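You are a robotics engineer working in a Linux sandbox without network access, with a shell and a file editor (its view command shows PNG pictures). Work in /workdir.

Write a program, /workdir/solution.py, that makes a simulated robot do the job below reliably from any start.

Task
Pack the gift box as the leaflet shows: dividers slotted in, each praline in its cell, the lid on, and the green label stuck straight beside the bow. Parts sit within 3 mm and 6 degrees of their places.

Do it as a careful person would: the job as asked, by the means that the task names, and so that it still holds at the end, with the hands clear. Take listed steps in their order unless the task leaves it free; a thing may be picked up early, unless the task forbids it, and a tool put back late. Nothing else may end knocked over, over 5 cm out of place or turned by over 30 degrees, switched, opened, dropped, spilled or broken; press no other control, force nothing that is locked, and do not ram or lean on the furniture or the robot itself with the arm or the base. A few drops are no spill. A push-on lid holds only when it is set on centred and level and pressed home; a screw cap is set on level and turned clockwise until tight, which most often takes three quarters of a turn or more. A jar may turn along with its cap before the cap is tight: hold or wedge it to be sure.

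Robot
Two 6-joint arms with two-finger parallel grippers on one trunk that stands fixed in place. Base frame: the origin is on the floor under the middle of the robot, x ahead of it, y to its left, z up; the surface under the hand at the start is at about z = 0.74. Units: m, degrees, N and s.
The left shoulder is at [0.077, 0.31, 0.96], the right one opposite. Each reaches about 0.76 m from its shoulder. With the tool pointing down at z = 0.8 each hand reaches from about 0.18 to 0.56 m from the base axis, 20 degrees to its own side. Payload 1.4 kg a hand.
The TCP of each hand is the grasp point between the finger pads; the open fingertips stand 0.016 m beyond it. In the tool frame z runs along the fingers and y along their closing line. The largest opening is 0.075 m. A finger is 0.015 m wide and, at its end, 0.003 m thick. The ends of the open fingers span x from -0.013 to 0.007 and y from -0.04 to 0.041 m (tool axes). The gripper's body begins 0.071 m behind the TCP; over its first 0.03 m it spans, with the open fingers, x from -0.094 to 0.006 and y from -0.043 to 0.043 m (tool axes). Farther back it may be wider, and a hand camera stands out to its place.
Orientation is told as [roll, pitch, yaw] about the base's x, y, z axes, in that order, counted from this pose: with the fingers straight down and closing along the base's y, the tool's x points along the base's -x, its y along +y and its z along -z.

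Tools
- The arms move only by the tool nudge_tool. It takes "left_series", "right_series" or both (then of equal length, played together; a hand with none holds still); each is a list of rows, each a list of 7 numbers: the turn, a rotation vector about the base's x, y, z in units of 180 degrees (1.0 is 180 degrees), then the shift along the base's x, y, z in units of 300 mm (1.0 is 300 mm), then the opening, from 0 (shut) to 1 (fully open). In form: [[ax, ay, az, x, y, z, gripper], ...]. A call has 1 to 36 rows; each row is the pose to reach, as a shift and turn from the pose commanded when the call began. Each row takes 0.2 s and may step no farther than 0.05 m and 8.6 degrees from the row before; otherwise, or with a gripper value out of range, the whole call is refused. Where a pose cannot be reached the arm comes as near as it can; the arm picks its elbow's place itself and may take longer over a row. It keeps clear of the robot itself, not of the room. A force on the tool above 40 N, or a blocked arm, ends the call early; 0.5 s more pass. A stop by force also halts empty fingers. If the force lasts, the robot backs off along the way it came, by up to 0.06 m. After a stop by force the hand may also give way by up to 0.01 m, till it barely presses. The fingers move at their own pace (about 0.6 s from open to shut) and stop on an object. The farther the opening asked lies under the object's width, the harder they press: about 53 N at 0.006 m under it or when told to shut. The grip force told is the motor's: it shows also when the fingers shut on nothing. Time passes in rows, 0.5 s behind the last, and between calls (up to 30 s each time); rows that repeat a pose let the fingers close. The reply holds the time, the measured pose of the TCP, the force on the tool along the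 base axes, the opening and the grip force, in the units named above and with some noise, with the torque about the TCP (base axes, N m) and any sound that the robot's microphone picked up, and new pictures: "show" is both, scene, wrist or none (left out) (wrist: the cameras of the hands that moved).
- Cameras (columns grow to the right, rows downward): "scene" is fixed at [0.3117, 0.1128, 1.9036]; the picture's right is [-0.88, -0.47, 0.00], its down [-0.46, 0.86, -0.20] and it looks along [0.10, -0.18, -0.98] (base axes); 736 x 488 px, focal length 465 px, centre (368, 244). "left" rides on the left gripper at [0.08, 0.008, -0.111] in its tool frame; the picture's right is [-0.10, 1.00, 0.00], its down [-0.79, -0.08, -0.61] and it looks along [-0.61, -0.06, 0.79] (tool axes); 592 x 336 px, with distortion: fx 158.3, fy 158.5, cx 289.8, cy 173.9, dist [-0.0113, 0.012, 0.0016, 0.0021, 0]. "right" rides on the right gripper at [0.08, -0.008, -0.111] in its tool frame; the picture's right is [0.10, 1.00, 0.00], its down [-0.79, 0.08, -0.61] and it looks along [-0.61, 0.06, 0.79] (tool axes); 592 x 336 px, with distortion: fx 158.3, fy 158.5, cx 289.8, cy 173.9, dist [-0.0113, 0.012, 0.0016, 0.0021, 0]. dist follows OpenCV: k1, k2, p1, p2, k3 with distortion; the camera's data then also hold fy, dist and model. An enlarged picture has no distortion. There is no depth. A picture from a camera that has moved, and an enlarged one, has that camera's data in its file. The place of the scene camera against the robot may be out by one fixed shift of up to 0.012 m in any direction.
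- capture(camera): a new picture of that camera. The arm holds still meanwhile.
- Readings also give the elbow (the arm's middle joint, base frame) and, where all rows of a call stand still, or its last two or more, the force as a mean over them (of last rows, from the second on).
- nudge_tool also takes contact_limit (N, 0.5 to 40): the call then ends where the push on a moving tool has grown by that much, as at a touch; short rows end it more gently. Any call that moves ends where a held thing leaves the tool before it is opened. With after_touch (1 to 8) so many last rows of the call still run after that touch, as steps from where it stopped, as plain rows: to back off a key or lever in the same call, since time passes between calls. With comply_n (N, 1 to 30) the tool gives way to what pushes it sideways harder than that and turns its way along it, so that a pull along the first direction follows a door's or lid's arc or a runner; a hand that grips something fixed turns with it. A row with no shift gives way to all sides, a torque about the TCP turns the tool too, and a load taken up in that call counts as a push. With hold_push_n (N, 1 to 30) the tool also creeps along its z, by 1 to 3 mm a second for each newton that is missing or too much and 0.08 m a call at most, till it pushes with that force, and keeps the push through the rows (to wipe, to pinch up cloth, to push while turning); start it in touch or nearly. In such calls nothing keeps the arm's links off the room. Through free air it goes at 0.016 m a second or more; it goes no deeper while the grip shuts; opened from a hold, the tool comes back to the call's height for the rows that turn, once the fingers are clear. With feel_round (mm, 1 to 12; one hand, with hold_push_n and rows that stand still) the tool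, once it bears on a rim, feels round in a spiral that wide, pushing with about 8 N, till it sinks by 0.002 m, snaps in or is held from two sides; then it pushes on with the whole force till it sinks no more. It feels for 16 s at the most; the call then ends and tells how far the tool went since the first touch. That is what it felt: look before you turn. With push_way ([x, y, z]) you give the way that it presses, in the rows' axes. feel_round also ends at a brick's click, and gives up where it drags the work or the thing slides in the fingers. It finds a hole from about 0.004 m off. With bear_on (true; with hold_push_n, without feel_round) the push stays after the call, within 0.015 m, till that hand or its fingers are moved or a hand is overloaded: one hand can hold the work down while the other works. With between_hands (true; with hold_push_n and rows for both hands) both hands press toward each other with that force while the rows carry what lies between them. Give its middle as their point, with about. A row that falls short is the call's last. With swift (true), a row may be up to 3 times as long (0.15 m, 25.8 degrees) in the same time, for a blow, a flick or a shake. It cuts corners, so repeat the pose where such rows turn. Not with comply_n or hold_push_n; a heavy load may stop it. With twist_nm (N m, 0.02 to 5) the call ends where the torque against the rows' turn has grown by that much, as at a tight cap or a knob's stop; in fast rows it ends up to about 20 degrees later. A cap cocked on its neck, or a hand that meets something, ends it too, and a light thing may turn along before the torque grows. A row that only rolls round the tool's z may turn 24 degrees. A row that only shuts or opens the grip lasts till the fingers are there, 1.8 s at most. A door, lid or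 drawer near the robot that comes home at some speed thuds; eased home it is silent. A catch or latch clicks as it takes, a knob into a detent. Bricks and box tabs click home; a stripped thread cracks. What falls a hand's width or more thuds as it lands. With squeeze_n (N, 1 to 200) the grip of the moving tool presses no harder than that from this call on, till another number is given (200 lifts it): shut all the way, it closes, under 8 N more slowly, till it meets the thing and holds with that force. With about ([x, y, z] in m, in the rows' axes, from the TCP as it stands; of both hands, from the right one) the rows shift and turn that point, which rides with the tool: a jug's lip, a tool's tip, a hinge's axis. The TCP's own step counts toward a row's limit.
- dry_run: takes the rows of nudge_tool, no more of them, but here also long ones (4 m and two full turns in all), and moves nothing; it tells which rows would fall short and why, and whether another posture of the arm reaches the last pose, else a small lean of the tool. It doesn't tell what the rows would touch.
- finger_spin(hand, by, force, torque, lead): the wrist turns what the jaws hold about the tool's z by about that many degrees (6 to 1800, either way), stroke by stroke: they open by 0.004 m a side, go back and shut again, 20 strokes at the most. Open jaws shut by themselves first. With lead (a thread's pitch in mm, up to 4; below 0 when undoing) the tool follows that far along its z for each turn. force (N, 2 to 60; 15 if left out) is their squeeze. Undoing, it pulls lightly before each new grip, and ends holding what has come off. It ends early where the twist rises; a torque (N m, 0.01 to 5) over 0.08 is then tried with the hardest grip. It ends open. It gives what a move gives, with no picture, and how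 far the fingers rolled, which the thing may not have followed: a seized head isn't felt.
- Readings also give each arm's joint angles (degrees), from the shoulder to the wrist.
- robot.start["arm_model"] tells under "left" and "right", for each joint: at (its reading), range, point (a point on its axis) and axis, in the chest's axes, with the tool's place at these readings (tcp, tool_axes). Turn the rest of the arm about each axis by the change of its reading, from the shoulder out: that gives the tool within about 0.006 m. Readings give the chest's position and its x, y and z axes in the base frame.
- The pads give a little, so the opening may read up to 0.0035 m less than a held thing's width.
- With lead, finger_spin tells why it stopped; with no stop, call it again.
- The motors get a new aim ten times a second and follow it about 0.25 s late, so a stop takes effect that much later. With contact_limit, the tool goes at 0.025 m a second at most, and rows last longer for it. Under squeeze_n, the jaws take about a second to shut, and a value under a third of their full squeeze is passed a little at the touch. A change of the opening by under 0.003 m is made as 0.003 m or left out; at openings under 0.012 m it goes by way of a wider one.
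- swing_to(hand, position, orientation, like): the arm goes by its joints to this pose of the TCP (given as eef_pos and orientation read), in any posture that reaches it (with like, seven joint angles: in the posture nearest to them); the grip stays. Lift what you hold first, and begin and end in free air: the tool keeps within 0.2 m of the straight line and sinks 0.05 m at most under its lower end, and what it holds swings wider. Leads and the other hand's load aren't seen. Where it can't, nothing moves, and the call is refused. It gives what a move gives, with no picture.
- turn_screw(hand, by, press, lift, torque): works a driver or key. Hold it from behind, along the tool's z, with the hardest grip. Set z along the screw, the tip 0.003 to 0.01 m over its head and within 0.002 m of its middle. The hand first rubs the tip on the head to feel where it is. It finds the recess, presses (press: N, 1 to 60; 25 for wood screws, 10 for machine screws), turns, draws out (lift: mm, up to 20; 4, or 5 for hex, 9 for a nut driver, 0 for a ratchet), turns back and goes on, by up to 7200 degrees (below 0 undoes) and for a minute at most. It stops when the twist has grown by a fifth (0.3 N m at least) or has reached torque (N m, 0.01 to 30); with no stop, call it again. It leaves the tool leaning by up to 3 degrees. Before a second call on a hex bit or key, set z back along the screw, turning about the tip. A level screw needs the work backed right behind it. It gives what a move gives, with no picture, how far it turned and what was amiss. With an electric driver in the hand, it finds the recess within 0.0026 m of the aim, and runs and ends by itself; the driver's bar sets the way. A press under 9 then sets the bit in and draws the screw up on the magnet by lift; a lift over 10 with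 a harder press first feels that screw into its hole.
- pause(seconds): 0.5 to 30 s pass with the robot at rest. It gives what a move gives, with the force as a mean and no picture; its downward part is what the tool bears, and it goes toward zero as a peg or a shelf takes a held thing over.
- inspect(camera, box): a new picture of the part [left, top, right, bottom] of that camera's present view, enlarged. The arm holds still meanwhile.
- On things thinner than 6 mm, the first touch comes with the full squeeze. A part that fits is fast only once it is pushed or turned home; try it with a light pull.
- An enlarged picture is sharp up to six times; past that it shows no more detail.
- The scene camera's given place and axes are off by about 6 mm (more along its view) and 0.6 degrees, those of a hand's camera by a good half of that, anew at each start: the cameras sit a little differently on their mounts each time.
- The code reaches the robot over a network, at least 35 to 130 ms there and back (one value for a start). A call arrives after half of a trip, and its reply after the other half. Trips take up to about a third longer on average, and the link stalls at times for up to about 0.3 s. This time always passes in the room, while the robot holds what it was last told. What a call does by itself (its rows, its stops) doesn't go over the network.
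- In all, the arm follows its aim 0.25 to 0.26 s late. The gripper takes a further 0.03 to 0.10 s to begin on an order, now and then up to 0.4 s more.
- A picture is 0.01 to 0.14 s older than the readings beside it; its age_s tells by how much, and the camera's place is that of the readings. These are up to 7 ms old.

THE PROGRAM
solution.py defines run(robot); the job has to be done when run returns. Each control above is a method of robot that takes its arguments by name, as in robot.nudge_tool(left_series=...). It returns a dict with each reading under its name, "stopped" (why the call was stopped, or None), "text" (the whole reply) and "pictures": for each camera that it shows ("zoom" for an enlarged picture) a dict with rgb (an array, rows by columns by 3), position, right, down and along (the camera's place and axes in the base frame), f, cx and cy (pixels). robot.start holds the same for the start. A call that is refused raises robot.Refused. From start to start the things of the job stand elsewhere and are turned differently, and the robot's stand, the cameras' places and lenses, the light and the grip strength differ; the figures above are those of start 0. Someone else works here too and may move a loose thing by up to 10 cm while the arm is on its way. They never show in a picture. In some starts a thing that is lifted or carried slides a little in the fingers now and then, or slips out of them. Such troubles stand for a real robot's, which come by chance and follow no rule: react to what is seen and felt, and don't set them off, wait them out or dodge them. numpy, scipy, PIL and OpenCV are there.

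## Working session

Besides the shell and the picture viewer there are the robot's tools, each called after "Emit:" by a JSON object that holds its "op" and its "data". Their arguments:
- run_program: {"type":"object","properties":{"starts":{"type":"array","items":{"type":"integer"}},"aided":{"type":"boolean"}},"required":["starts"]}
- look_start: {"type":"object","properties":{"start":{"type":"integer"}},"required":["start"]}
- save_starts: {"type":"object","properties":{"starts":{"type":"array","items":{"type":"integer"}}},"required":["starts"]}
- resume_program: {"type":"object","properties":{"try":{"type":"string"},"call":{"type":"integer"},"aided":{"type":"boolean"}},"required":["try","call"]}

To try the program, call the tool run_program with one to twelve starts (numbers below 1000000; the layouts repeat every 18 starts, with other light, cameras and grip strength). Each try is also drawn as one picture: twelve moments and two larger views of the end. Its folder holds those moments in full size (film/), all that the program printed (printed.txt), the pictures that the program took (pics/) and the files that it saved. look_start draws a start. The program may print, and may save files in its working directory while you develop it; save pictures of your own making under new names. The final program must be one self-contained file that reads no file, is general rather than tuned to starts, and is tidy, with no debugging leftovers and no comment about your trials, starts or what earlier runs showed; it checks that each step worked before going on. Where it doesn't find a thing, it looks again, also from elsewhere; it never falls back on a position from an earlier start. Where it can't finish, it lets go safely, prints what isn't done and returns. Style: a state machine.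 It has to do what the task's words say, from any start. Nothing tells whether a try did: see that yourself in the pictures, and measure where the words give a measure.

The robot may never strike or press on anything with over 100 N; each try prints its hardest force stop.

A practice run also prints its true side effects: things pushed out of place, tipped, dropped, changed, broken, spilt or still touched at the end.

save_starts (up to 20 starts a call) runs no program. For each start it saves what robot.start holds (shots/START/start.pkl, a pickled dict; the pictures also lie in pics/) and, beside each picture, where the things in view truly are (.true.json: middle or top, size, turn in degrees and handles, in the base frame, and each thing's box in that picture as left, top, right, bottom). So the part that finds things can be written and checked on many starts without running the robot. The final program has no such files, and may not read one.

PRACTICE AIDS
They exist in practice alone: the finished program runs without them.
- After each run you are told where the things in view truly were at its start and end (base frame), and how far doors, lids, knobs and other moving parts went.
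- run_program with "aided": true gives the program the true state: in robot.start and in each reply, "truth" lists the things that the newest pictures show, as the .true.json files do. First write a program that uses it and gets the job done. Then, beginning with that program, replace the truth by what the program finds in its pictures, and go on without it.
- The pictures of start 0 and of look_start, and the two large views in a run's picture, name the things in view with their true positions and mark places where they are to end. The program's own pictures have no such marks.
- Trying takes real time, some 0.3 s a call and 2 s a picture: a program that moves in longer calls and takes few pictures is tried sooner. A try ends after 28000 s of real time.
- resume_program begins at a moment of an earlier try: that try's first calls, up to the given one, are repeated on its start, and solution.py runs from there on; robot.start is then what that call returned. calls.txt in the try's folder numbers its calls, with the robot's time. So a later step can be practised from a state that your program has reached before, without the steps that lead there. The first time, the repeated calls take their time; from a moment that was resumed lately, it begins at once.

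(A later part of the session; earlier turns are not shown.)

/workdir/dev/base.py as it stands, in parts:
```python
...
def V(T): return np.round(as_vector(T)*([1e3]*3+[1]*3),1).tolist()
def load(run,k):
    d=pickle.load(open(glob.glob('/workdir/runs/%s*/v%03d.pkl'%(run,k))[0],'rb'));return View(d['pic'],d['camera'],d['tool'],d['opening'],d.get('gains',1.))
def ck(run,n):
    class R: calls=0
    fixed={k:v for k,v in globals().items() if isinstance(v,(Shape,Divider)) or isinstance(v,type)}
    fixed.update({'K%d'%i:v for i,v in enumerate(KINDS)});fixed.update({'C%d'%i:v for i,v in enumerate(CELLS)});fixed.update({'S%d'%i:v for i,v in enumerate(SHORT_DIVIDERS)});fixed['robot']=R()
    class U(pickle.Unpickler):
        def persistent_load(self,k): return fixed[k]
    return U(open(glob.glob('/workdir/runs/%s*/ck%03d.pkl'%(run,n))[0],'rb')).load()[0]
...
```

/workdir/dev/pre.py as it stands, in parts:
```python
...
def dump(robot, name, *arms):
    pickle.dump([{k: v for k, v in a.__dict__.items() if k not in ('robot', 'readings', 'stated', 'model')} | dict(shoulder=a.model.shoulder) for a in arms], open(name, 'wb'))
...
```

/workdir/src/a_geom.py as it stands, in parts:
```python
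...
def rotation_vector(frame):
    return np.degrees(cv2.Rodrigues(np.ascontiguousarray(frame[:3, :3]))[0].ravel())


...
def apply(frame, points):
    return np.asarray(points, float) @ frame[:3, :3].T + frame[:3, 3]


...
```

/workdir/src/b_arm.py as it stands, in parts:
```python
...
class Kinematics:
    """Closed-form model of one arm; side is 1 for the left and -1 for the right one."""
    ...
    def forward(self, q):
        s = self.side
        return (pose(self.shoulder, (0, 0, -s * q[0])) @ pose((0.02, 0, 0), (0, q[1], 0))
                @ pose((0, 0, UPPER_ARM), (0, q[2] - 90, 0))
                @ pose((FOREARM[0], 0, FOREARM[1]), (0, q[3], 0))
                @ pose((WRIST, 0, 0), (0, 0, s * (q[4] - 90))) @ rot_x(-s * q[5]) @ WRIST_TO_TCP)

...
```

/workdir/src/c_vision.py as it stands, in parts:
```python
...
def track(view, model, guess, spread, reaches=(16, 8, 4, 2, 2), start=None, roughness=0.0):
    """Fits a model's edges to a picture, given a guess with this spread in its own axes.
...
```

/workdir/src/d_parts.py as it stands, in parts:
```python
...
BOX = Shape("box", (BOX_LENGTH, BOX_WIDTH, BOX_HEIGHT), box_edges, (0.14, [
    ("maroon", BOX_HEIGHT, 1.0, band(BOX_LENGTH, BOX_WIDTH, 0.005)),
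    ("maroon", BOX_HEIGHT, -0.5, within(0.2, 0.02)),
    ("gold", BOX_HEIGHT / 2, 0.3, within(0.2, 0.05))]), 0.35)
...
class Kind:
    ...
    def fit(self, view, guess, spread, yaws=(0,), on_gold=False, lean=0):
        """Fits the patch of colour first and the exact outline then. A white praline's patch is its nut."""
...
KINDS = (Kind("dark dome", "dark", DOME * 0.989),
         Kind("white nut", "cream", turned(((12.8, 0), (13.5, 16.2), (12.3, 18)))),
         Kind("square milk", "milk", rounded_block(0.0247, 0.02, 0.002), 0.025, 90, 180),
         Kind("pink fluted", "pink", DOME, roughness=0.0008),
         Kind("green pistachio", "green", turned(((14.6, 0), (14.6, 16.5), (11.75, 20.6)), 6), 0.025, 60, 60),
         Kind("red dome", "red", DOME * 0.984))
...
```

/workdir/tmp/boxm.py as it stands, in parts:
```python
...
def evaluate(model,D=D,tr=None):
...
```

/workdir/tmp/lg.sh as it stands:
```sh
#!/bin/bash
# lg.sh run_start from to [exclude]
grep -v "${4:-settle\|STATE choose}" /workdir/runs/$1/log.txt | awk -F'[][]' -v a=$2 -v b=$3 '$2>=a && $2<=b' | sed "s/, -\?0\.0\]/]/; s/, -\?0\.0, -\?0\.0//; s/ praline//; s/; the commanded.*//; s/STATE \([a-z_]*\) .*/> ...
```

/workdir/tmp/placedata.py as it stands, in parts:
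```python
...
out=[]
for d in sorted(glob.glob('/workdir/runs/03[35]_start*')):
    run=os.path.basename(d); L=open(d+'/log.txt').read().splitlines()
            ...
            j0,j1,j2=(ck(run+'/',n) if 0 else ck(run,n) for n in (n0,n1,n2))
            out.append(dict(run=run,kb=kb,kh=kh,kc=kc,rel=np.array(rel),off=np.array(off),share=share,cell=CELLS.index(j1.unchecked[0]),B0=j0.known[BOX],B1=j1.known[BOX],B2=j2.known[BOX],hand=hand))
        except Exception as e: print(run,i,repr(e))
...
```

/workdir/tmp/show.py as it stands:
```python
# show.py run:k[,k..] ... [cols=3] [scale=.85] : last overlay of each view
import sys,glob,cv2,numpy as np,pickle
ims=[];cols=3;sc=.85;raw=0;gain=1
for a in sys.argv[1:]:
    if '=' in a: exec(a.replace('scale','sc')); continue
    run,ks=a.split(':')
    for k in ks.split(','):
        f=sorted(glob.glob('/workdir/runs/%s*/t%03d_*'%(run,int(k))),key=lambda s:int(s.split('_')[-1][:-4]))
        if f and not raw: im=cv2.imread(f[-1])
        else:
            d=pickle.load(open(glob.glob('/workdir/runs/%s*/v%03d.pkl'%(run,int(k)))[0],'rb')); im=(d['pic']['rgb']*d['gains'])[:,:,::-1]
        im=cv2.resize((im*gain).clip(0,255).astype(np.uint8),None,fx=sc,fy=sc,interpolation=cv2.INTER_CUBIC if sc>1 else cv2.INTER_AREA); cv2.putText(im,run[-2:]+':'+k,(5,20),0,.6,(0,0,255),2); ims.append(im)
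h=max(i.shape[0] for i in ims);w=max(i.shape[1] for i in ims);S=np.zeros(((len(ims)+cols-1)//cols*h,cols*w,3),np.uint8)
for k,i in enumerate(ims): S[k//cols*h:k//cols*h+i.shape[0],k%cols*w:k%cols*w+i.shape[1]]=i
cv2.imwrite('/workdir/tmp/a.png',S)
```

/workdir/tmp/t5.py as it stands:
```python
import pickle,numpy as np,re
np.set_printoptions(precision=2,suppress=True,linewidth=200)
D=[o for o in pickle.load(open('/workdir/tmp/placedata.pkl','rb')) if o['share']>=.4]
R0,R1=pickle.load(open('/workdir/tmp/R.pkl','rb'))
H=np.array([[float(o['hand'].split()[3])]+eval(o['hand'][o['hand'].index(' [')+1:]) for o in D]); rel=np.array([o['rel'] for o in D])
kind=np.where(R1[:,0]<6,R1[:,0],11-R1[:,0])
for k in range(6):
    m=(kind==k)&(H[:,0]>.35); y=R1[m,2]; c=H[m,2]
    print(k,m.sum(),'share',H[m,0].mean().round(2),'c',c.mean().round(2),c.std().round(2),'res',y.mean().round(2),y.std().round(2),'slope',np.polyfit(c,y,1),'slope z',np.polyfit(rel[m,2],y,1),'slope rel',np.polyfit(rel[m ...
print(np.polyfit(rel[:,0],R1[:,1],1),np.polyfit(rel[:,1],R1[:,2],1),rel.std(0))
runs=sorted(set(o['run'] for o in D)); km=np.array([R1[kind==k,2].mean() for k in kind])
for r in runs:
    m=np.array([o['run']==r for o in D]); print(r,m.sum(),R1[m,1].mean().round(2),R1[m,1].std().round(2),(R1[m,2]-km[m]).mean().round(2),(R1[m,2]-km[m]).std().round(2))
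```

```bash
cd /workdir; cat > tmp/play.py <<'EOF'
exec(open('/workdir/dev/base.py').read())
for s in (93,96,91):
    O=pickle.load(open('/workdir/runs/036_start%d/play.pkl'%s,'rb')); m=Kinematics(-1,O[0]['disp'])
    print('==',s,O[0]['q'])
    B=m.forward(O[0]['q'])@O[0]['seen']
    for j in range(6):
        rows=[]
        for o in O:
            if o['j']!=j: continue
            # where the tip truly is minus where it is read, in the box's frame (mm), and the turn
            true=inv(o['seen']); read=inv(B)@m.forward(o['q'])
            rows.append(np.r_[o['d'],o['q'][j]-O[0]['q'][j],(apply(true,(0,0,.02))-apply(read,(0,0,.02)))*1e3,rotation_vector(true@inv(read))])
        R=np.array(rows); print('joint',j)
        for name,c in zip(('read','x','y','z','rx','ry','rz'),R.T[1:]):
            if name=='read' or np.ptp(c)>(.5 if len(name)==1 else .2): print('   ',name.ljust(4),c)
EOF
python3 tmp/play.py
```

```text
== 93 [ 20.98  20.45 120.25  28.09  79.9  -39.4 ]
joint 0
    read [ 0.   -0.63 -0.97 -1.14 -2.63 -1.9  -1.4  -1.21]
    x    [-0.    0.65  0.48  0.8   0.74 -0.41  0.05  0.26]
    y    [ 0.   -0.25 -0.02 -0.69 -0.53  0.71  0.03  0.14]
    rz   [ 0.    0.16  0.18  0.21  0.21 -0.05  0.09  0.06]
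joint 1
    read [ 1.87  0.68  0.57  0.03 -1.03 -0.46 -0.44 -0.01]
    x    [ 0.63  0.6   0.53 -0.31 -0.28 -0.18 -0.22 -0.4 ]
    y    [-0.31 -0.24 -0.18  0.59  0.51  0.5   0.54  0.44]
    rz   [ 0.07  0.16  0.19 -0.01 -0.   -0.1  -0.1  -0.06]
joint 2
    read [ 1.59  0.33  0.02 -0.01 -1.09 -1.06 -0.36 -0.17]
    x    [-0.05 -0.24  0.37  0.53  0.66  0.59  0.19  0.04]
    y    [ 0.27  0.27 -0.13 -0.26 -0.3  -0.44  0.03  0.61]
    rz   [-0.06 -0.01  0.11  0.22  0.2   0.24  0.08  0.06]
joint 3
    read [ 2.04  0.64  0.68  0.28 -1.84 -0.96 -0.37  0.42]
    x    [-0.07 -0.57 -0.34  0.15  0.28  0.19  0.32  1.02]
    y    [ 0.07  0.6   0.56  0.19  0.3   0.1  -0.26 -0.32]
    rz   [ 0.03 -0.06 -0.05  0.02  0.1   0.02  0.13  0.16]
joint 4
    read [ 1.82  1.13  0.49  0.28 -1.99 -0.92 -0.56  0.13]
    x    [ 0.8   0.71  0.57  0.4   0.47  0.62  0.2  -0.35]
    y    [-0.56 -0.05 -0.19 -0.26 -0.41 -0.26  0.1   0.35]
    rz   [ 0.13  0.17  0.18  0.19  0.24  0.16  0.06 -0.03]
joint 5
    read [ 3.24  1.82  1.18 -0.02 -2.65 -1.25 -0.88  0.03]
    rz   [ 0.1  -0.02 -0.13 -0.03 -0.08 -0.14 -0.03 -0.01]
== 96 [ 20.47  17.53 123.52  27.46  80.19 -39.92]
joint 0
    read [ 0.   -0.7  -1.1  -1.57 -2.55 -2.05 -1.82 -1.47]
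    x    [-0.    0.4   0.4   0.43  0.07 -0.31 -0.29 -0.81]
    y    [-0.   -0.18 -0.13 -0.31 -0.06  0.36  0.76  0.83]
    rz   [ 0.    0.1   0.1   0.06 -0.06 -0.17 -0.2  -0.2 ]
joint 1
    read [ 1.56  0.75  0.03  0.04 -0.99 -0.23 -0.23  0.04]
    x    [-0.65 -0.48 -0.27 -0.22 -0.11  0.3   0.45 -0.22]
    y    [ 0.53  0.22  0.44  0.45 -0.05 -0.07 -0.28  0.01]
    rz   [-0.21 -0.12 -0.11 -0.1  -0.1  -0.03  0.05 -0.06]
joint 2
    read [ 1.2   0.11  0.24  0.02 -1.04 -0.59 -0.51  0.24]
    x    [ 0.14 -0.16  0.01 -0.13  0.51  0.55  0.27 -0.43]
    y    [-0.1   0.19  0.01  0.24 -0.05 -0.51 -0.22  0.73]
    rz   [-0.04 -0.03 -0.03 -0.06  0.03  0.06  0.06 -0.2 ]
joint 3
    read [ 1.97  1.24  0.54 -0.09 -1.58 -1.32 -0.74 -0.19]
joint 4
    read [ 1.83  1.18  0.78 -0.1  -2.02 -1.02 -0.72  0.12]
    x    [-0.62 -0.15  0.11  0.22  0.58  0.59  0.   -0.31]
    y    [ 0.5   0.14  0.19 -0.24 -0.14 -0.19  0.17  0.28]
    rz   [-0.19 -0.1   0.01 -0.01  0.05 -0.   -0.   -0.12]
joint 5
    read [ 2.99  1.66  0.82  0.1  -3.13 -1.83 -1.12  0.12]
    x    [-0.17 -0.69 -0.73 -0.3  -0.03 -0.07  0.39  0.42]
    y    [ 0.14  0.27  0.32  0.28  0.57  0.25 -0.12 -0.27]
    rz   [ 0.02 -0.15 -0.19 -0.16 -0.15 -0.14 -0.02  0.08]
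== 91 [ 14.38  15.46 126.65  29.79  76.88 -56.13]
joint 0
    read [ 0.   -0.53 -0.88 -1.15 -2.37 -1.84 -1.74 -1.3 ]
    x    [-0.    0.06  0.32  0.17  0.45  0.02 -0.07  0.05]
    y    [ 0.   -0.64 -0.43 -0.39 -0.57 -0.43 -0.29 -0.22]
    rz   [0.   0.18 0.22 0.2  0.15 0.13 0.09 0.12]
joint 1
    read [ 1.43  0.83  0.28 -0.13 -1.01 -0.39 -0.36  0.36]
    x    [ 0.01  0.14  0.16  0.22  0.18 -0.09 -0.05  0.46]
    y    [-0.6  -0.33 -0.57 -0.16 -0.39 -0.05  0.08 -0.46]
joint 2
    read [ 1.31  0.14  0.16  0.11 -1.2  -0.66 -0.52  0.09]
    x    [-0.07 -0.1   0.04  0.6   0.69  0.27  0.19  0.7 ]
    y    [-0.26  0.11 -0.17 -0.92 -0.71 -0.55 -0.55 -0.84]
    rz   [ 0.06 -0.    0.11  0.23  0.3   0.15  0.15  0.25]
joint 3
    read [ 2.18  1.35  0.41  0.03 -1.87 -0.82 -0.5  -0.09]
    x    [ 0.41  0.04  0.32  0.28  0.61  0.23  0.13 -0.24]
    y    [-0.71 -0.22 -0.21 -0.4  -0.54  0.03 -0.18 -0.03]
joint 4
    read [ 1.73  1.28  0.42  0.29 -1.93 -1.43 -0.57 -0.08]
    x    [ 0.1  -0.05  0.21  0.25 -0.09  0.5   0.6   0.63]
    y    [-0.39 -0.15 -0.05 -0.19 -0.22 -0.65 -0.89 -0.76]
joint 5
    read [ 3.08  1.59  1.22 -0.02 -2.95 -1.52 -0.64 -0.14]
    y    [-0.67 -0.42 -0.21 -0.33 -0.18 -0.48 -0.1  -0.07]
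```

```bash
cd /workdir; sed -i "s/rel=np.array(rel),/rel=np.r_[j0.load.goal[:3,:3]@rel[:3],rel[3:]],drift=j0.drift*1e3,/; s/hand=hand))/hand=hand,goal=j0.load.goal))/" tmp/placedata.py; python3 tmp/placedata.py; cat > tmp/t4.py <<'EOF'
__name__='x'
exec(open('/workdir/tmp/boxm.py').read())
R=evaluate(box_edges); pickle.dump((R,R),open('/workdir/tmp/R.pkl','wb'))
EOF
python3 tmp/t4.py; python3 tmp/t5.py
```

```text
176
0 dark dome 17 [0.23 0.56] [0.85 0.69] [2.31 1.96]
1 white nut 14 [0.05 0.54] [0.69 0.36] [1.4 1.2]
2 square milk 17 [0.08 1.04] [0.71 0.73] [1.6 2.4]
3 pink fluted 16 [-0.03  0.56] [0.61 0.78] [1.27 1.53]
4 green pistachio 14 [-0.07  1.67] [0.67 0.86] [1.5  3.12]
5 red dome 16 [-0.07  0.6 ] [0.46 0.87] [0.8  2.75]
6 red dome 13 [1.08 0.8 ] [1.08 1.31] [2.97 2.46]
7 green pistachio 13 [0.6  1.61] [0.7  0.94] [1.8 2.8]
8 pink fluted 13 [0.05 0.77] [0.6  0.47] [1.14 1.73]
9 square milk 13 [0.13 1.19] [0.78 0.71] [1.8 2.3]
10 white nut 13 [0.24 0.79] [0.52 0.46] [1.3 2.1]
11 dark dome 13 [-0.19  0.99] [0.37 0.55] [0.79 2.16]
0 [0.19 0.27] [0.52 0.55] [1.31 1.6 ] | 6 [0.32 0.76] [0.6  1.28] [1.42 2.55] | 5 [-0.1  0.6] [0.46 0.86] [0.82 2.73] | 11 [-0.16  1.09] [0.36 0.5 ] [0.7 2.2] | 
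all [0.01 0.89] [0.66 0.87] [1.27 1.65] moved [0.44 0.12 0.55 0.12] share [0.7  0.77]
0 30 share 0.84 c -0.59 0.6 res 0.63 0.67 slope [-0.59  0.28] slope z [-0.09  0.99] slope rel [-0.23  0.43] x: slope rel [-0.55 -0.03]
1 27 share 0.93 c 0.18 0.37 res 0.58 0.53 slope [-0.54  0.67] slope z [-0.22  1.41] slope rel [-0.31  0.32] x: slope rel [-0.65  0.01]
2 30 share 0.82 c -0.25 0.7 res 1.04 0.74 slope [-0.25  0.97] slope z [-0.14  1.56] slope rel [-0.2   0.87] x: slope rel [ 0.06 -0.16]
3 29 share 0.99 c -0.46 0.56 res 0.72 0.66 slope [-0.53  0.48] slope z [0.1  0.35] slope rel [-0.21  0.52] x: slope rel [-0.64 -0.22]
4 27 share 0.84 c -0.98 0.64 res 1.72 0.87 slope [-0.76  0.97] slope z [0.14 1.18] slope rel [-0.55  1.35] x: slope rel [-0.76  0.16]
5 28 share 0.81 c -0.67 0.89 res 0.72 1.06 slope [-0.42  0.44] slope z [ 0.4  -0.86] slope rel [-0.94 -0.07] x: slope rel [0.01 0.06]
[-0.41 -0.02] [-0.26  0.67] [0.53 0.52 0.77 0.17 0.15 0.12]
033_start64 12 -0.52 0.64 0.44 0.58
033_start66 4 0.01 0.56 -0.65 0.3
033_start68 12 0.13 0.45 -0.28 0.36
033_start70 4 0.12 0.7 -0.02 0.62
033_start74 12 -0.01 0.58 0.48 0.56
035_start102 12 0.53 0.56 -0.32 0.62
035_start105 11 -0.02 0.33 0.03 0.57
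035_start106 12 -0.16 0.56 -0.54 0.36
035_start107 12 -0.36 0.51 0.11 0.49
035_start90 11 -0.37 0.49 -0.09 0.84
035_start91 12 0.11 0.57 -0.07 0.79
035_start93 8 -0.33 0.6 0.05 0.72
035_start95 2 -0.36 0.47 -0.63 0.57
035_start96 12 0.22 0.72 -0.24 1.3
035_start97 12 0.04 0.61 0.03 0.88
035_start98 12 -0.18 0.58 -0.07 0.59
035_start99 12 0.86 0.38 0.81 0.57
```

```bash
cd /workdir; python3 - <<'EOF'
import re,glob,numpy as np
np.set_printoptions(precision=1,suppress=True,linewidth=200)
rows=[]
for d in sorted(glob.glob('runs/035_start*')):
    L=open(d+'/log.txt').read().splitlines()
    for i,l in enumerate(L):
        if '] take ' in l:
            arm=l.split()[2]; S=[]
            for m in L[i+1:i+8]:
                if 'settle' in m: S.append(np.array(re.findall(r'-?\d+\.?\d*',m.split('settle')[1])[:3],float))
                if 'pinch' in m: rows.append((d[-8:],l.split()[0],arm,S,float(m.split()[2]))); break
for arm in ('left','right'):
    R=[r for r in rows if r[2]==arm]; print(arm,len(R),np.bincount([len(r[3]) for r in R]))
    first=np.array([r[3][0] for r in R]); print('first',first.mean(0),first.std(0))
for r in rows:
    if len(r[3])==3 and abs(r[3][2][2])>3 : print(r[0],r[1],r[2],*r[3],r[4])
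EOF
```

```text
left 131 [  0  10  18 103]
first [-0.4 -0.3 -2.7] [1.8 1.3 2.3]
right 141 [ 0 16 38 87]
first [-0.1 -0.2 -1.9] [1.  1.2 1.5]
start102 [667] left [ 2.2  0.2 -1.8] [1.  0.2 3.7] [ 1.  -0.2  3.6] 0.0261
start105 [542] right [-0.2  1.8  2.6] [-0.2  1.3  2.4] [1.2 2.  3.4] 0.0
start105 [554] right [1.2 1.6 0.8] [-1.8 -0.7  0.7] [3.9 4.  7.5] 0.0207
start105 [630] left [ -5.    2.7 -10.4] [-3.   1.8 -8.6] [-3.1  0.5 -7.4] 0.0253
start106 [571] left [-2.5 -1.2 -4.1] [ 0.4 -1.7  4. ] [ 2.7 -1.7  5.3] 0.0258
_start91 [820] left [-3.2 -0.5 -6.5] [ 0.2 -2.1 -1.4] [-4.2  0.8 -3.3] 0.024
_start93 [501] left [-1.1  1.8 -4.3] [-1.2  0.6 -3.6] [-1.   0.5 -3.4] 0.0234
_start96 [631] left [ 2.2 -2.4  0.9] [ 2.8 -1.   5.5] [ 2.2 -1.2  5.2] 0.0253
_start96 [643] right [ 0.7 -0.8 -1.9] [ 0.1 -2.1 -1.8] [2.  1.1 3.3] 0.0228
_start96 [771] left [ 3.9 -5.1  2.5] [-0.3 -2.2  3.6] [ 0.7 -2.   3.2] 0.0244
_start97 [344] left [-0.5  1.1 -3.8] [-3.1  1.4 -3.9] [-1.3  1.5 -3.6] 0.0239
_start97 [619] left [ 0.6 -0.2 -3.5] [-2.5 -0.1 -3.9] [ 2.2 -1.1  3.3] 0.0262
_start98 [530] left [ 4.7  0.5 -1.6] [-1.2  0.9 -4.5] [-1.3  0.6 -3.6] 0.026
_start98 [542] right [ 0.4  1.3 -1. ] [-0.1  0.  -1.7] [1.8 1.8 3.3] 0.0257
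```

```bash
cd /workdir; cat > tmp/checkdata.py <<'EOF'
exec(open('/workdir/dev/base.py').read())
import re,os
out=[]
for d in sorted(glob.glob('/workdir/runs/03[35]_start*')):
    run=os.path.basename(d); L=open(d+'/log.txt').read().splitlines()
    for i,l in enumerate(L):
        if '] check ' not in l: continue
        kc=int(l[1:l.index(']')]); j=max(k for k in range(i) if 'STATE' in L[k]); n0=int(L[j][1:L[j].index(']')]); j=min(k for k in range(i,len(L)) if 'STATE' in L[k]); n1=int(L[j][1:L[j].index(']')])
        cell=ck(run,n0).unchecked[0]; B=ck(run,n1).known[BOX]
        B=track(load(run,kc-1),box_edges,B,[.005]*3+[1.5]*3,(16,8,4,2,2)).pose
        out.append(dict(run=run,kc=kc,kind=KINDS.index(cell.kind),frame=B@cell.pose,line=l))
pickle.dump(out,open('/workdir/tmp/checkdata.pkl','wb')); print(len(out))
EOF
python3 tmp/checkdata.py; cat > tmp/t6.py <<'EOF'
exec(open('/workdir/dev/base.py').read())
C=pickle.load(open('/workdir/tmp/checkdata.pkl','rb'))
for o in C:
    kind=KINDS[o['kind']]; v=load(o['run'],o['kc']); frame=o['frame']; r=[]
    for g in (True,False):
        f=kind.fit(v,frame,(0.004,0.004,0.0003,0.3,0.3,8 if kind.flats else 0.1),np.arange(0,kind.flats or 1,15),g); r.append((f.share,*np.array(V(inv(frame)@f.pose))[[0,1,5]]))
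    o['r']=np.array(r)
pickle.dump(C,open('/workdir/tmp/checkdata.pkl','wb'))
for k in range(6):
    R=np.array([o['r'] for o in C if o['kind']==k]); print(KINDS[k].name,len(R),np.percentile(R[:,0,0],[0,10,50]),np.percentile(R[:,1,0],[0,10,50]),'diff',np.percentile(norm(R[:,0,1:3]-R[:,1,1:3],axis=1),[50,90,100]))
for o in C:
    if o['r'][0,0]<.55: print(o['run'],o['kc'],o['kind'],o['r'][0],o['r'][1])
EOF
python3 tmp/t6.py
```

```text
237
dark dome 44 [0.16 0.8  1.  ] [0.   0.   0.21] diff [3.27 4.6  5.45]
white nut 30 [0.   0.58 0.88] [0.   0.58 0.88] diff [0. 0. 0.]
square milk 30 [0.61 0.91 1.  ] [0.34 0.75 1.  ] diff [0.  0.8 1.5]
pink fluted 30 [0.99 1.   1.  ] [0.99 1.   1.  ] diff [0.  0.1 0.1]
green pistachio 33 [0.37 0.69 1.  ] [0.26 0.68 1.  ] diff [0.   0.   1.22]
red dome 70 [0.05 0.11 0.64] [0.05 0.11 0.67] diff [0.   1.86 5.45]
033_start66 420 1 [0.  0.2 0.4 0. ] [0.  0.2 0.4 0. ]
033_start70 359 5 [ 0.5  0.4 -0.7 -0. ] [ 0.59 -0.4  -0.7  -0.  ]
033_start70 418 1 [ 0.   0.2 -0.1  0. ] [ 0.   0.2 -0.1  0. ]
033_start74 454 1 [ 0.   0.1 -0.2 -0. ] [ 0.   0.1 -0.2 -0. ]
035_start105 343 5 [ 0.54 -0.2   0.   -0.  ] [ 0.54 -0.1   0.   -0.  ]
035_start105 587 0 [ 0.29  0.4  -3.9   0.  ] [0.05 0.9  1.2  0.  ]
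035_start106 447 4 [ 0.4 -0.7 -0.2  6.9] [ 0.29 -0.7  -0.3   4.9 ]
035_start106 461 4 [ 0.37  1.   -0.4  51.6 ] [ 0.26 -0.2  -0.6   2.9 ]
035_start93 672 5 [ 0.11  0.2   0.3  -0.  ] [0.05 0.7  0.1  0.  ]
035_start93 680 5 [ 0.11  0.3   0.7  -0.  ] [ 0.11  2.   -1.3  -0.  ]
035_start93 688 5 [ 0.16  1.1  -0.8   0.  ] [ 0.75  4.6  -3.3   0.  ]
035_start93 696 5 [ 0.11  0.8  -0.2  -0.  ] [ 0.77  4.5  -3.5   0.  ]
035_start93 704 5 [0.11 0.4  0.1  0.  ] [ 0.14  2.1  -1.4   0.  ]
035_start93 712 5 [ 0.11  0.1   0.5  -0.  ] [ 0.27  4.1  -3.2   0.  ]
035_start93 720 5 [ 0.11  1.3  -0.6   0.  ] [ 0.64  4.4  -3.4  -0.  ]
035_start95 485 5 [ 0.11 -0.4   0.2  -0.  ] [ 0.11 -0.5   1.    0.  ]
035_start95 493 5 [ 0.11 -0.5  -0.3   0.  ] [ 0.11 -0.7   1.5   0.  ]
035_start95 501 5 [ 0.11 -0.4  -0.3  -0.  ] [ 0.05 -0.6   0.5   0.  ]
035_start95 509 5 [ 0.11 -0.3  -0.7  -0.  ] [ 0.05 -0.    0.5   0.  ]
035_start95 517 5 [ 0.11 -0.8   1.3   0.  ] [ 0.11 -0.8   1.2   0.  ]
035_start96 366 0 [ 0.21  1.7  -1.6   0.  ] [ 0.16 -0.2  -1.3  -0.  ]
035_start96 387 0 [ 0.16  1.3  -1.6   0.  ] [ 0.18 -0.6  -1.5   0.  ]
035_start96 392 0 [ 0.18  0.8  -0.7   0.  ] [ 0.18 -0.1  -1.   -0.  ]
035_start96 695 5 [ 0.11  1.5  -0.4   0.  ] [ 0.07  0.3  -0.4   0.  ]
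035_start96 719 5 [ 0.11  0.5  -0.3   0.  ] [ 0.09  0.6  -0.7   0.  ]
035_start96 727 5 [ 0.09  0.4  -0.6   0.  ] [ 0.05 -0.1   0.1   0.  ]
035_start96 735 5 [0.05 0.3  0.2  0.  ] [ 0.07 -0.9  -0.4  -0.  ]
035_start96 743 5 [ 0.11  0.4  -1.5  -0.  ] [ 0.52  2.8  -5.   -0.  ]
```

```bash
cd /workdir; python3 tmp/show.py 033_start74:454 035_start106:447,461 035_start105:587 035_start95:485 035_start96:387,735 033_start66:420 035_start105:343 cols=3 scale=.85 raw=1 gain=1.3
```

```text
(no output)
```

View /workdir/tmp/a.png

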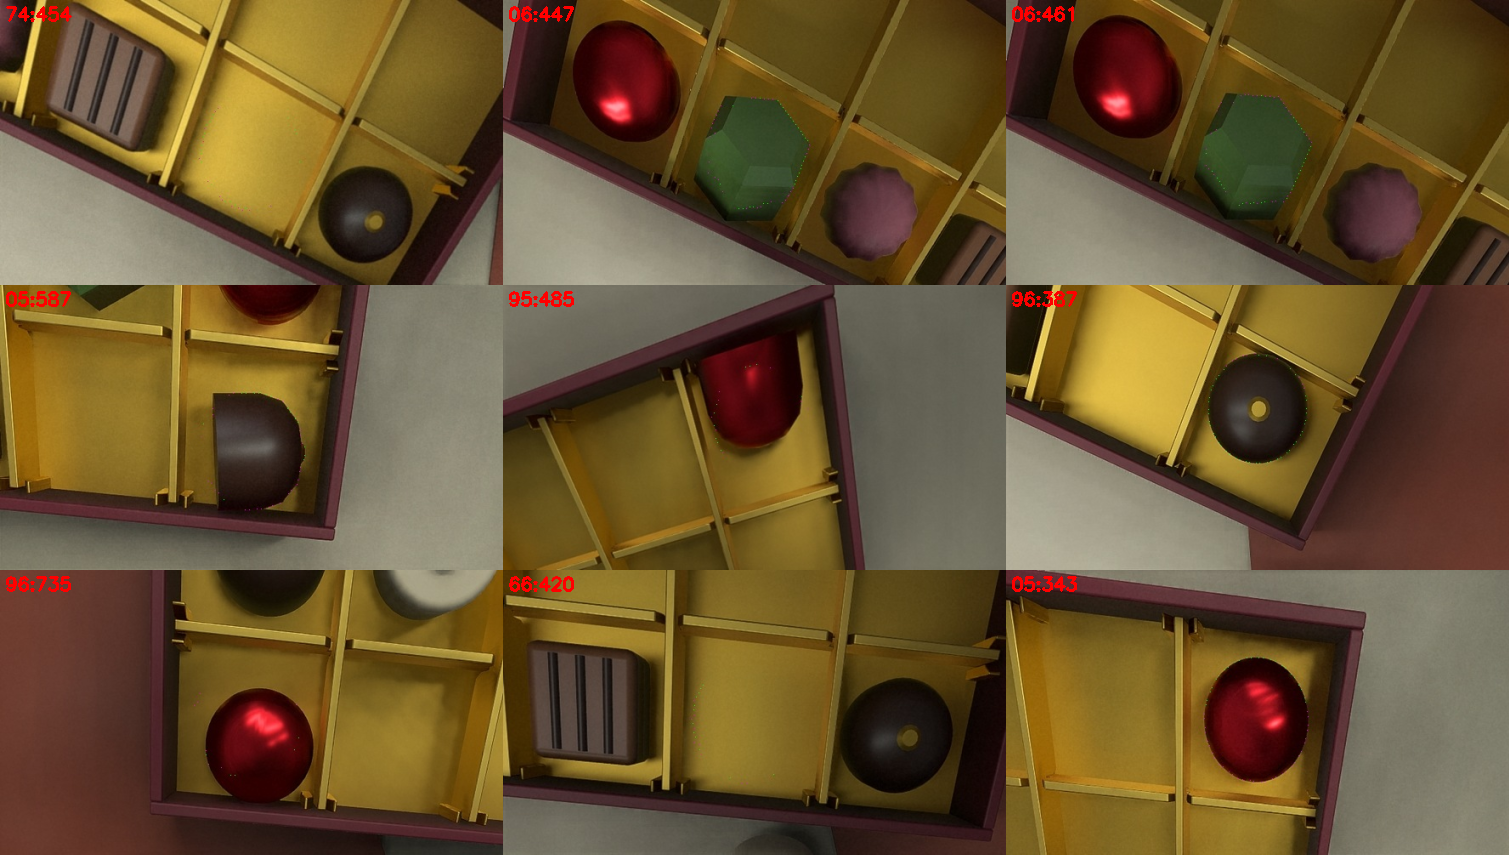

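```bash
cd /workdir; W=140 tmp/lg.sh 035_start106 415 447 "STATE choose\|measure box"; echo; W=140 tmp/lg.sh 035_start95 377 485 "STATE choose\|measure box\|settle\|recognise"
```

```text
[415] check white nut 0.94 [-0.8, 0.2, -0.1] 
[415] >take_praline
[418] green pistachio 1 0.96 [599.0, 154.6, 741.0, 0.6, 0.5, 29.4]
[420] green pistachio 1 0.81 [598.3, 153.2, 742.4, 0.9, -0.1, 29.2]
[420] take left fetch_grip 0.36 [-4.4, 2.5, 24.0, 40.3, 150.3, -8.9]
[421]   settle [-1.1  -1.09 -2.24] [ 0.25 -0.18  0.07]
[422]   settle [-0.91  0.72 -2.75] [ 0.16 -0.08  0.13]
[423]   settle [-0.67 -1.   -0.38] [-0.21 -0.17 -0.04]
[425] pinch 0.0237
[425] >stage_praline
[425] stage [310.0, 30.0, 740.0, -16.5]
[428] opened 0.0237 0.0439
[429] >take_praline
[432] green pistachio 1 0.94 [310.9, 31.1, 739.6, 0.8, 0.6, -16.6]
[432] take right packing_grip 0.14 [-0.0, -3.1, 29.0, -119.3, 119.3, 15.7]
[433]   settle [ 0.02  1.49 -0.05] [ 0.3  -0.11 -0.  ]
[434]   settle [0.52 1.1  0.05] [ 0.18 -0.18 -0.03]
[435]   settle [-0.19 -0.4  -0.08] [-0.16  0.12 -0.07]
[436] pinch 0.0237
[436] >place_praline
[439] in hand 0.89 [0.1, -0.6, -0.3, -2.0, 0.0, -0.6]
[440]   settle [ 0.58 -1.45 -0.92] [-0.28 -0.21  0.3 ]
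[441]   settle [ 0.28 -1.24 -1.01] [-0.19 -0.05 -0.04]
[442]   settle [-0.12 -0.56 -1.01] [-0.15  0.03 -0.02]
[442] release [-0.7, 0.9, 4.5, 0.1, 0.0] 
[443] opened 0.0237 0.0277
[444] >check_praline
[447] check green pistachio 0.43 [-0.8, -0.2, -0.0, 6.9] 
[447] >centre_praline

[377] check square milk 0.60 [-0.6, 0.9, 0.1, 180.0] 
[377] >take_praline
[380] red dome 1 0.98 [527.5, 261.5, 740.8, -0.1, 0.1]
[380] take left fetch_grip 0.00 [-3.1, 0.3, 24.0, 7.3, 164.9, -1.0]
[385] pinch 0.0232
[385] >stage_praline
[385] stage [310.0, 30.0, 740.0, -42.3]
[388] opened 0.0232 0.0443
[389] >take_praline
[392] red dome 1 1.00 [316.9, 30.7, 738.8, 0.1, 0.5, -42.3]
[392] take right packing_grip 0.06 [-0.0, -3.1, 29.0, -119.3, 119.3, 15.7]
[396] pinch 0.0225
[396] >place_praline
[399] in hand 0.82 [0.3, -0.1, 0.3, 0.1, 0.0]
[400] TEXT right hand out of reach, approached as far as the arm can: row 5 (row 5: the arm would meet the robot's body; short by 0.004 m an
[402] TEXT right hand out of reach, approached as far as the arm can: row 1 (row 1: the arm would meet the robot's body; short by 0.012 m an
[404] TEXT right hand out of reach, approached as far as the arm can: row 1 (row 1: the arm would meet the robot's body; short by 0.016 m an
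[406] TEXT right hand out of reach, approached as far as the arm can: row 1 (row 1: the arm would meet the robot's body; short by 0.016 m an
[408] TEXT right hand out of reach, approached as far as the arm can: row 1 (row 1: the arm would meet the robot's body; short by 0.017 m an
[410] TEXT right hand out of reach, approached as far as the arm can: row 1 (row 1: the arm would meet the robot's body; short by 0.021 m an
[412] TEXT right hand out of reach, approached as far as the arm can: row 1 (row 1: the arm would meet the robot's body; short by 0.021 m an
[413] release [-1.1, -0.4, 16.6, -0.3, -0.3, -0.1] 
[413] SETBACK the red dome does not go into its cell
[413] >recover
[415] >place_praline
[418] in hand 0.88 [0.4, -0.1, 0.1]
[419] TEXT right hand out of reach, approached as far as the arm can: row 4 (row 4: the arm would meet the robot's body; short by 0.008 m an
[421] TEXT right hand out of reach, approached as far as the arm can: row 1 (row 1: the arm would meet the robot's body; short by 0.016 m an
[423] TEXT right hand out of reach, approached as far as the arm can: row 1 (row 1: the arm would meet the robot's body; short by 0.018 m an
[425] TEXT right hand out of reach, approached as far as the arm can: row 1 (row 1: the arm would meet the robot's body; short by 0.019 m an
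[427] TEXT right hand out of reach, approached as far as the arm can: row 1 (row 1: the arm would meet the robot's body; short by 0.017 m an
[429] TEXT right hand out of reach, approached as far as the arm can: row 1 (row 1: the arm would meet the robot's body; short by 0.018 m an
[431] TEXT right hand out of reach, approached as far as the arm can: row 1 (row 1: the arm would meet the robot's body; short by 0.017 m an
[432] release [-0.4, -2.1, 15.5, -0.9, 0.2] 
[432] SETBACK the red dome does not go into its cell
[432] >recover
[434] >place_praline
[437] in hand 0.41 [-0.3, -0.0, 0.1, 0.7, -0.0]
[438] TEXT right hand out of reach, approached as far as the arm can: row 4 (row 4: the arm would meet the robot's body; short by 0.006 m an
[440] TEXT right hand out of reach, approached as far as the arm can: row 1 (row 1: the arm would meet the robot's body; short by 0.019 m an
[442] TEXT right hand out of reach, approached as far as the arm can: row 1 (row 1: the arm would meet the robot's body; short by 0.018 m an
[444] TEXT right hand out of reach, approached as far as the arm can: row 1 (row 1: the arm would meet the robot's body; short by 0.017 m an
[446] TEXT right hand out of reach, approached as far as the arm can: row 1 (row 1: the arm would meet the robot's body; short by 0.017 m an
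[448] TEXT right hand out of reach, approached as far as the arm can: row 1 (row 1: the arm would meet the robot's body; short by 0.019 m an
[450] TEXT right hand out of reach, approached as far as the arm can: row 1 (row 1: the arm would meet the robot's body; short by 0.018 m an
[451] release [-1.2, -2.8, 15.7, -1.0, 0.3, 0.1] 
[451] SETBACK the red dome does not go into its cell
[451] >recover
[453] >place_praline
[456] in hand 0.31 [0.1, 0.4, 0.1]
[457] TEXT right hand out of reach, approached as far as the arm can: row 4 (row 4: the arm would meet the robot's body; short by 0.007 m an
[459] TEXT right hand out of reach, approached as far as the arm can: row 1 (row 1: the arm would meet the robot's body; short by 0.016 m an
[461] TEXT right hand out of reach, approached as far as the arm can: row 1 (row 1: the arm would meet the robot's body; short by 0.016 m an
[463] TEXT right hand out of reach, approached as far as the arm can: row 1 (row 1: the arm would meet the robot's body; short by 0.017 m an
[465] TEXT right hand out of reach, approached as far as the arm can: row 1 (row 1: the arm would meet the robot's body; short by 0.016 m an
[467] TEXT right hand out of reach, approached as far as the arm can: row 1 (row 1: the arm would meet the robot's body; short by 0.017 m an
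[469] TEXT right hand out of reach, approached as far as the arm can: row 1 (row 1: the arm would meet the robot's body; short by 0.016 m an
[470] release [0.4, -6.3, 15.2, -1.3, -0.0] 
[470] SETBACK the red dome does not go into its cell
[470] >recover
[472] >place_praline
[475] in hand 0.37 [0.1, -0.6, 0.1, 0.4, -0.0]
[476] STOPPED stopped in row 4 (right hand): the held thing left the tool
[476] TEXT right hand out of reach, approached as far as the arm can: row 3 (row 3: the arm would meet the robot's body; short by 0.004 m an
[476] TEXT stopped in row 4 (right hand): the held thing left the tool
[476] SETBACK stopped in row 4 (right hand): the held thing left the tool
[476] >recover
[479] >search_praline
[482] stray red dome 0.73 [100.8, 30.7, 1.9, 5.1, 11.8, -140.0] 5
[482] >check_praline
[485] check red dome 0.11 [-0.4, 0.3, -0.0] 
[485] SETBACK the red dome is not in its cell
[485] >recover
```

```bash
cd /workdir; python3 tmp/show.py 035_start106:420,432,439,447,461,696 cols=3 scale=1.05 raw=1 gain=1.7; grep -n "green" runs/035_start106/log.txt | tail -8 | cut -c1-120
```

```text
427:[447] check green pistachio 0.43 [-0.8, -0.2, 0.0, -0.0, -0.0, 6.9] 
443:[461] check green pistachio 0.44 [-0.2, -0.5, 0.0, 0.0, 0.0, 2.6] 
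665:[666] praline green pistachio 1 0.97 [661.4, 148.5, 735.8, 0.9, 0.6, 28.2]
666:[668] praline green pistachio 1 0.92 [661.1, 147.1, 735.9, 1.1, 0.4, 87.6]
667:[670] praline green pistachio 1 0.94 [660.8, 147.2, 736.0, 1.3, 0.5, 87.3]
678:[680] praline green pistachio 1 0.86 [316.5, 33.3, 738.9, 0.4, -0.5, 102.9]
679:[682] praline green pistachio 1 0.95 [316.0, 32.8, 740.0, 1.2, -0.6, 103.2]
696:[696] check green pistachio 1.00 [0.6, 0.3, 0.0, 0.0, 0.0, -0.2] 
```

View /workdir/tmp/a.png

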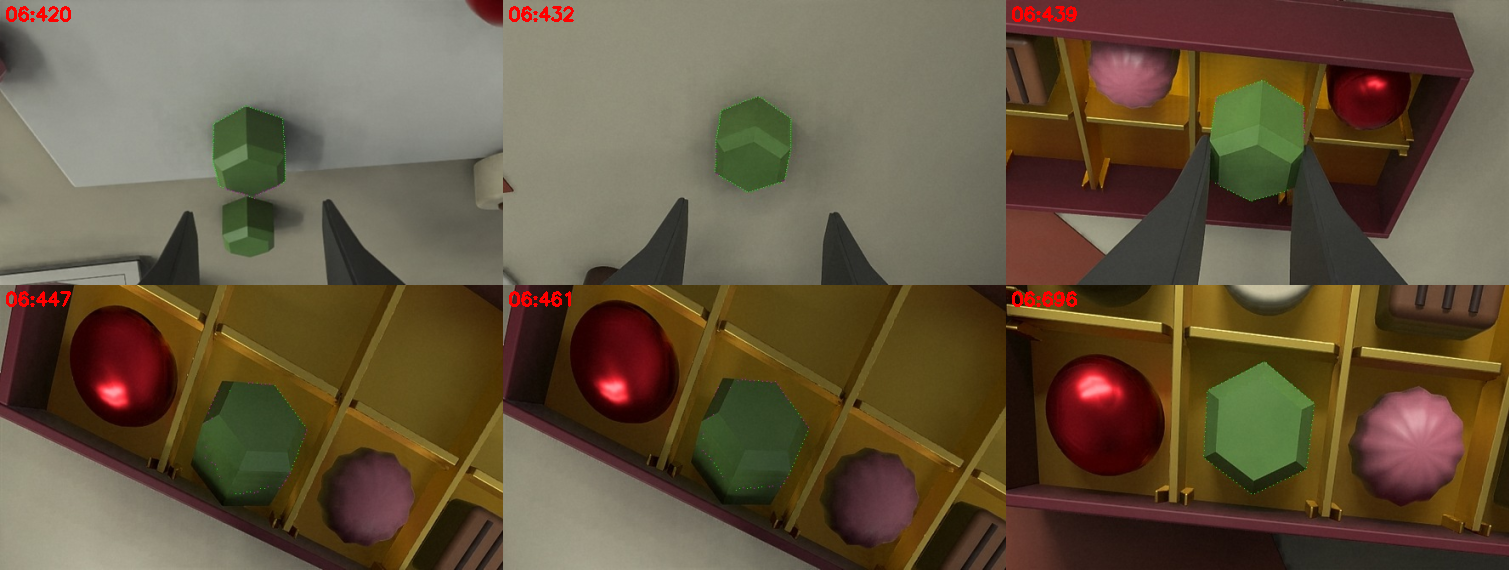

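```bash
cd /workdir; for s in 96 90; do n=$(grep -m1 "STATE take_label" runs/035_start$s/log.txt | sed 's/^\[\([0-9]*\)\].*/\1/'); echo == $s $n; W=135 tmp/lg.sh 035_start$s $n $((n+120)) "STATE choose\|measure closed\|settle\|recognise\|ribbon" | head -62; done
```

```text
== 96 881
[881] >take_label
[886] measure label 0.99 [478.6, 346.5, 810.6, 1.1, 1.2, -5.1]
[888] label 0.89 [-1.3, -4.2, -0.6, 0.1, 1.7, 0.6] [-32.1, -0.0, 7.5, -89.3, 89.3, -53.7]
[895] >aim_label
[899] label in hand 0.00 [0.0, 0.0, 0.0]
[899] SETBACK the label is not seen clearly in the fingers
[899] >recover
[903] >aim_label
[908] label in hand 0.00 [-0.0, 0.0, 0.0]
[908] SETBACK the label is not seen clearly in the fingers
[908] >recover
[912] >aim_label
[917] label in hand 0.00 [0.0, 0.0, 0.0]
[917] SETBACK the label is not seen clearly in the fingers
[917] >recover
[921] >aim_label
[926] label in hand 0.00 [0.0, 0.0, 0.0]
[926] SETBACK the label is not seen clearly in the fingers
[926] >recover
[930] >aim_label
[935] label in hand 0.00 [-0.0, 0.0, 0.0]
[935] SETBACK the label is not seen clearly in the fingers
[935] >recover
[939] >aim_label
[944] label in hand 0.00 [0.0, 0.0, 0.0]
[944] SETBACK the label is not seen clearly in the fingers
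[944] >recover
[948] >aim_label
[953] label in hand 0.00 [0.0, 0.0, 0.0]
[953] SETBACK the label is not seen clearly in the fingers
[953] >recover
[957] >aim_label
[962] label in hand 0.00 [-0.0, 0.0, 0.0]
[962] SETBACK the label is not seen clearly in the fingers
[962] >recover
[966] >aim_label
[971] label in hand 0.00 [0.0, 0.0, 0.0]
[971] SETBACK the label is not seen clearly in the fingers
[971] >recover
[975] >aim_label
[980] label in hand 0.00 [0.0, 0.0, 0.0]
[980] SETBACK the label is not seen clearly in the fingers
[980] >finish
[980] SETBACK there is no way to set the part down
[980] >finish
[980] SETBACK there is no way to set the part down
== 90 704
[704] >take_label
[709] measure label 0.99 [537.0, 377.7, 813.7, 0.1, 0.2, 0.4]
[711] label 0.89 [-4.0, -2.1, -1.0, -0.5, 0.4, -0.2] [-33.0, -0.0, 5.5, -83.7, 83.7, -58.6]
[718] >aim_label
[722] label in hand 0.93 [8.8, 4.0, 1.9, 0.6, 0.5, -0.2]
[722] off [10.9, -4.9, 27.5, 0.4, 26.3, -0.5]
[730] label in hand 0.92 [-1.3, 1.2, -1.3, 0.2, 0.2, 0.1]
[730] off [-1.6, -3.2, 4.2, 1.5, 25.2, 0.5]
[738] label in hand 0.92 [0.5, -0.9, 0.6, 0.0, -0.5, 0.2]
[738] off [0.7, -3.5, 1.2, 0.8, 24.0, 0.4]
[746] label in hand 0.91 [-0.4, 0.2, 0.0, -0.1, -0.0, 0.1]
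[746] off [-0.1, -1.1, 1.9, 1.1, 24.7, 0.6]
[746] >lay_label
[753] far edge 1.00 [0.9, -4.0, -0.2, 0.2, 22.1, 0.4] [-1.71 -3.46]
[760] far edge 0.99 [-0.9, -3.0, 0.2, 0.1, 15.5, 0.4] [-1.14 -3.41]
[767] far edge 0.48 [-1.5, 0.2, 0.3, -0.0, 12.0, -0.1] [-0.67 -5.81]
[767] SETBACK the label's edge is not seen clearly
[767] >recover
[771] >aim_label
[776] label in hand 0.93 [-2.7, -0.2, -1.6, -0.2, 0.4, 0.1]
[776] off [1.1, -1.6, 27.4, -1.5, 25.4, 0.7]
[784] label in hand 0.93 [0.3, 0.2, 0.1]
[784] off [0.7, -2.5, 7.7, 2.0, 24.7, 0.7]
[792] label in hand 0.92 [0.2, -0.4, 0.4, 0.4, -0.1, -0.3]
[792] off [0.4, -4.1, 2.2, -0.1, 25.1, -0.3]
[800] label in hand 0.92 [0.1, 0.4, 0.1, 0.1]
[800] off [-0.4, -4.1, 2.7, -0.2, 25.1, 0.1]
[808] label in hand 0.92 [-0.0, 0.1, 0.1, -0.1, -0.5]
[808] off [0.5, -1.3, 1.5, 1.0, 24.2, 0.5]
[816] label in hand 0.93 [-0.2, -0.2, -0.3, -0.2, 0.3]
[816] off [-0.5, -5.0, 1.8, -0.7, 25.4]
[822] SETBACK the label does not come over its place
[822] >recover
```

```bash
cd /workdir; W=135 tmp/lg.sh 035_start96 886 896 "STATE choose"; W=135 tmp/lg.sh 035_start90 738 770 "STATE choose\|measure closed\|recognise\|ribbon"; python3 tmp/show.py 035_start96:886,888,899 035_start90:709,711,767 cols=3 scale=.95 raw=0 gain=1.3; grep -n "^89[0-9]" runs/035_start96/calls.txt | cut -c1-150
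```

```text
[886] measure label 0.99 [478.6, 346.5, 810.6, 1.1, 1.2, -5.1]
[888] label 0.89 [-1.3, -4.2, -0.6, 0.1, 1.7, 0.6] [-32.1, -0.0, 7.5, -89.3, 89.3, -53.7]
[889]   settle [ 2.01 -0.56  3.01] [ 0.48 -1.13  0.19]
[890]   settle [-0.   -2.33 -2.46] [ 0.16 -0.3  -0.  ]
[891]   settle [ 3.08 -0.48  2.7 ] [ 0.8  -1.87  0.08]
[892]   settle [ 3.12 -1.08  4.93] [ 0.63 -1.55 -0.02]
[895] >aim_label
[738] label in hand 0.92 [0.5, -0.9, 0.6, 0.0, -0.5, 0.2]
[738] off [0.7, -3.5, 1.2, 0.8, 24.0, 0.4]
[738]   settle [ 3.67 -1.94  3.04] [ 1.27  0.26 -0.24]
[739]   settle [ 2.14 -1.84  3.18] [ 1.29  1.64 -0.27]
[740]   settle [ 3.21 -3.22  1.31] [-0.43 -0.35  0.04]
[741]   settle [ 1.96 -1.66  3.23] [ 0.42  0.19 -0.47]
[742]   settle [ 1.95 -1.04  2.03] [ 1.32  1.51 -0.16]
[743]   settle [ 2.33 -2.14  1.89] [-0.14 -0.3  -0.16]
[746] label in hand 0.91 [-0.4, 0.2, 0.0, -0.1, -0.0, 0.1]
[746] off [-0.1, -1.1, 1.9, 1.1, 24.7, 0.6]
[746] >lay_label
[746]   settle [ 2.17 -0.38 -3.42] [ 0.85  0.89 -0.32]
[747]   settle [ 1.91 -1.33  1.17] [ 1.4   1.61 -0.21]
[748]   settle [ 3.6  -2.61  1.62] [-0.2  -0.22 -0.21]
[749]   settle [ 2.83 -1.64  4.26] [ 0.75  0.95 -0.11]
[750]   settle [ 3.73 -2.03  2.18] [ 1.06  1.23 -0.32]
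[751]   settle [ 4.   -2.1   1.28] [-0.26 -0.31 -0.01]
[753] far edge 1.00 [0.9, -4.0, -0.2, 0.2, 22.1, 0.4] [-1.71 -3.46]
[753]   settle [ 5.06 -0.55  0.55] [ 0.49  0.58 -0.2 ]
[754]   settle [ 4.22 -2.65  3.95] [ 1.5   1.49 -0.29]
[755]   settle [ 2.23 -1.39 -0.63] [0.2  0.17 0.01]
[756]   settle [ 3.58 -2.12  2.89] [ 0.35  0.19 -0.29]
[757]   settle [ 3.17 -1.92  2.53] [1.21 1.42 0.01]
[758]   settle [ 3.76 -2.1   0.82] [-0.06 -0.26  0.01]
[760] far edge 0.99 [-0.9, -3.0, 0.2, 0.1, 15.5, 0.4] [-1.14 -3.41]
[760]   settle [ 3.01 -1.93  1.44] [ 0.37  0.23 -0.34]
[761]   settle [ 4.64 -3.04  3.88] [0.82 1.01 0.07]
[762]   settle [ 4.86 -3.36  3.94] [ 1.12  1.06 -0.44]
[763]   settle [ 1.84 -2.18  0.53] [-0.04  0.37 -0.05]
[764]   settle [ 2.31 -1.83  3.26] [ 0.54  0.71 -0.34]
[765]   settle [ 3.01 -2.33  3.03] [ 0.94  1.17 -0.34]
[767] far edge 0.48 [-1.5, 0.2, 0.3, -0.0, 12.0, -0.1] [-0.67 -5.81]
[767] SETBACK the label's edge is not seen clearly
[767] >recover
890:890 1989.3 s nudge_tool
891:891 1990.7 s nudge_tool
892:892 1992.1 s nudge_tool
893:893 1993.4 s nudge_tool
894:894 1994.4 s nudge_tool
895:895 1999.2 s nudge_tool
896:896 2004.8 s nudge_tool
897:897 2009.0 s nudge_tool
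898:898 2009.0 s inspect
899:899 2009.3 s inspect
```

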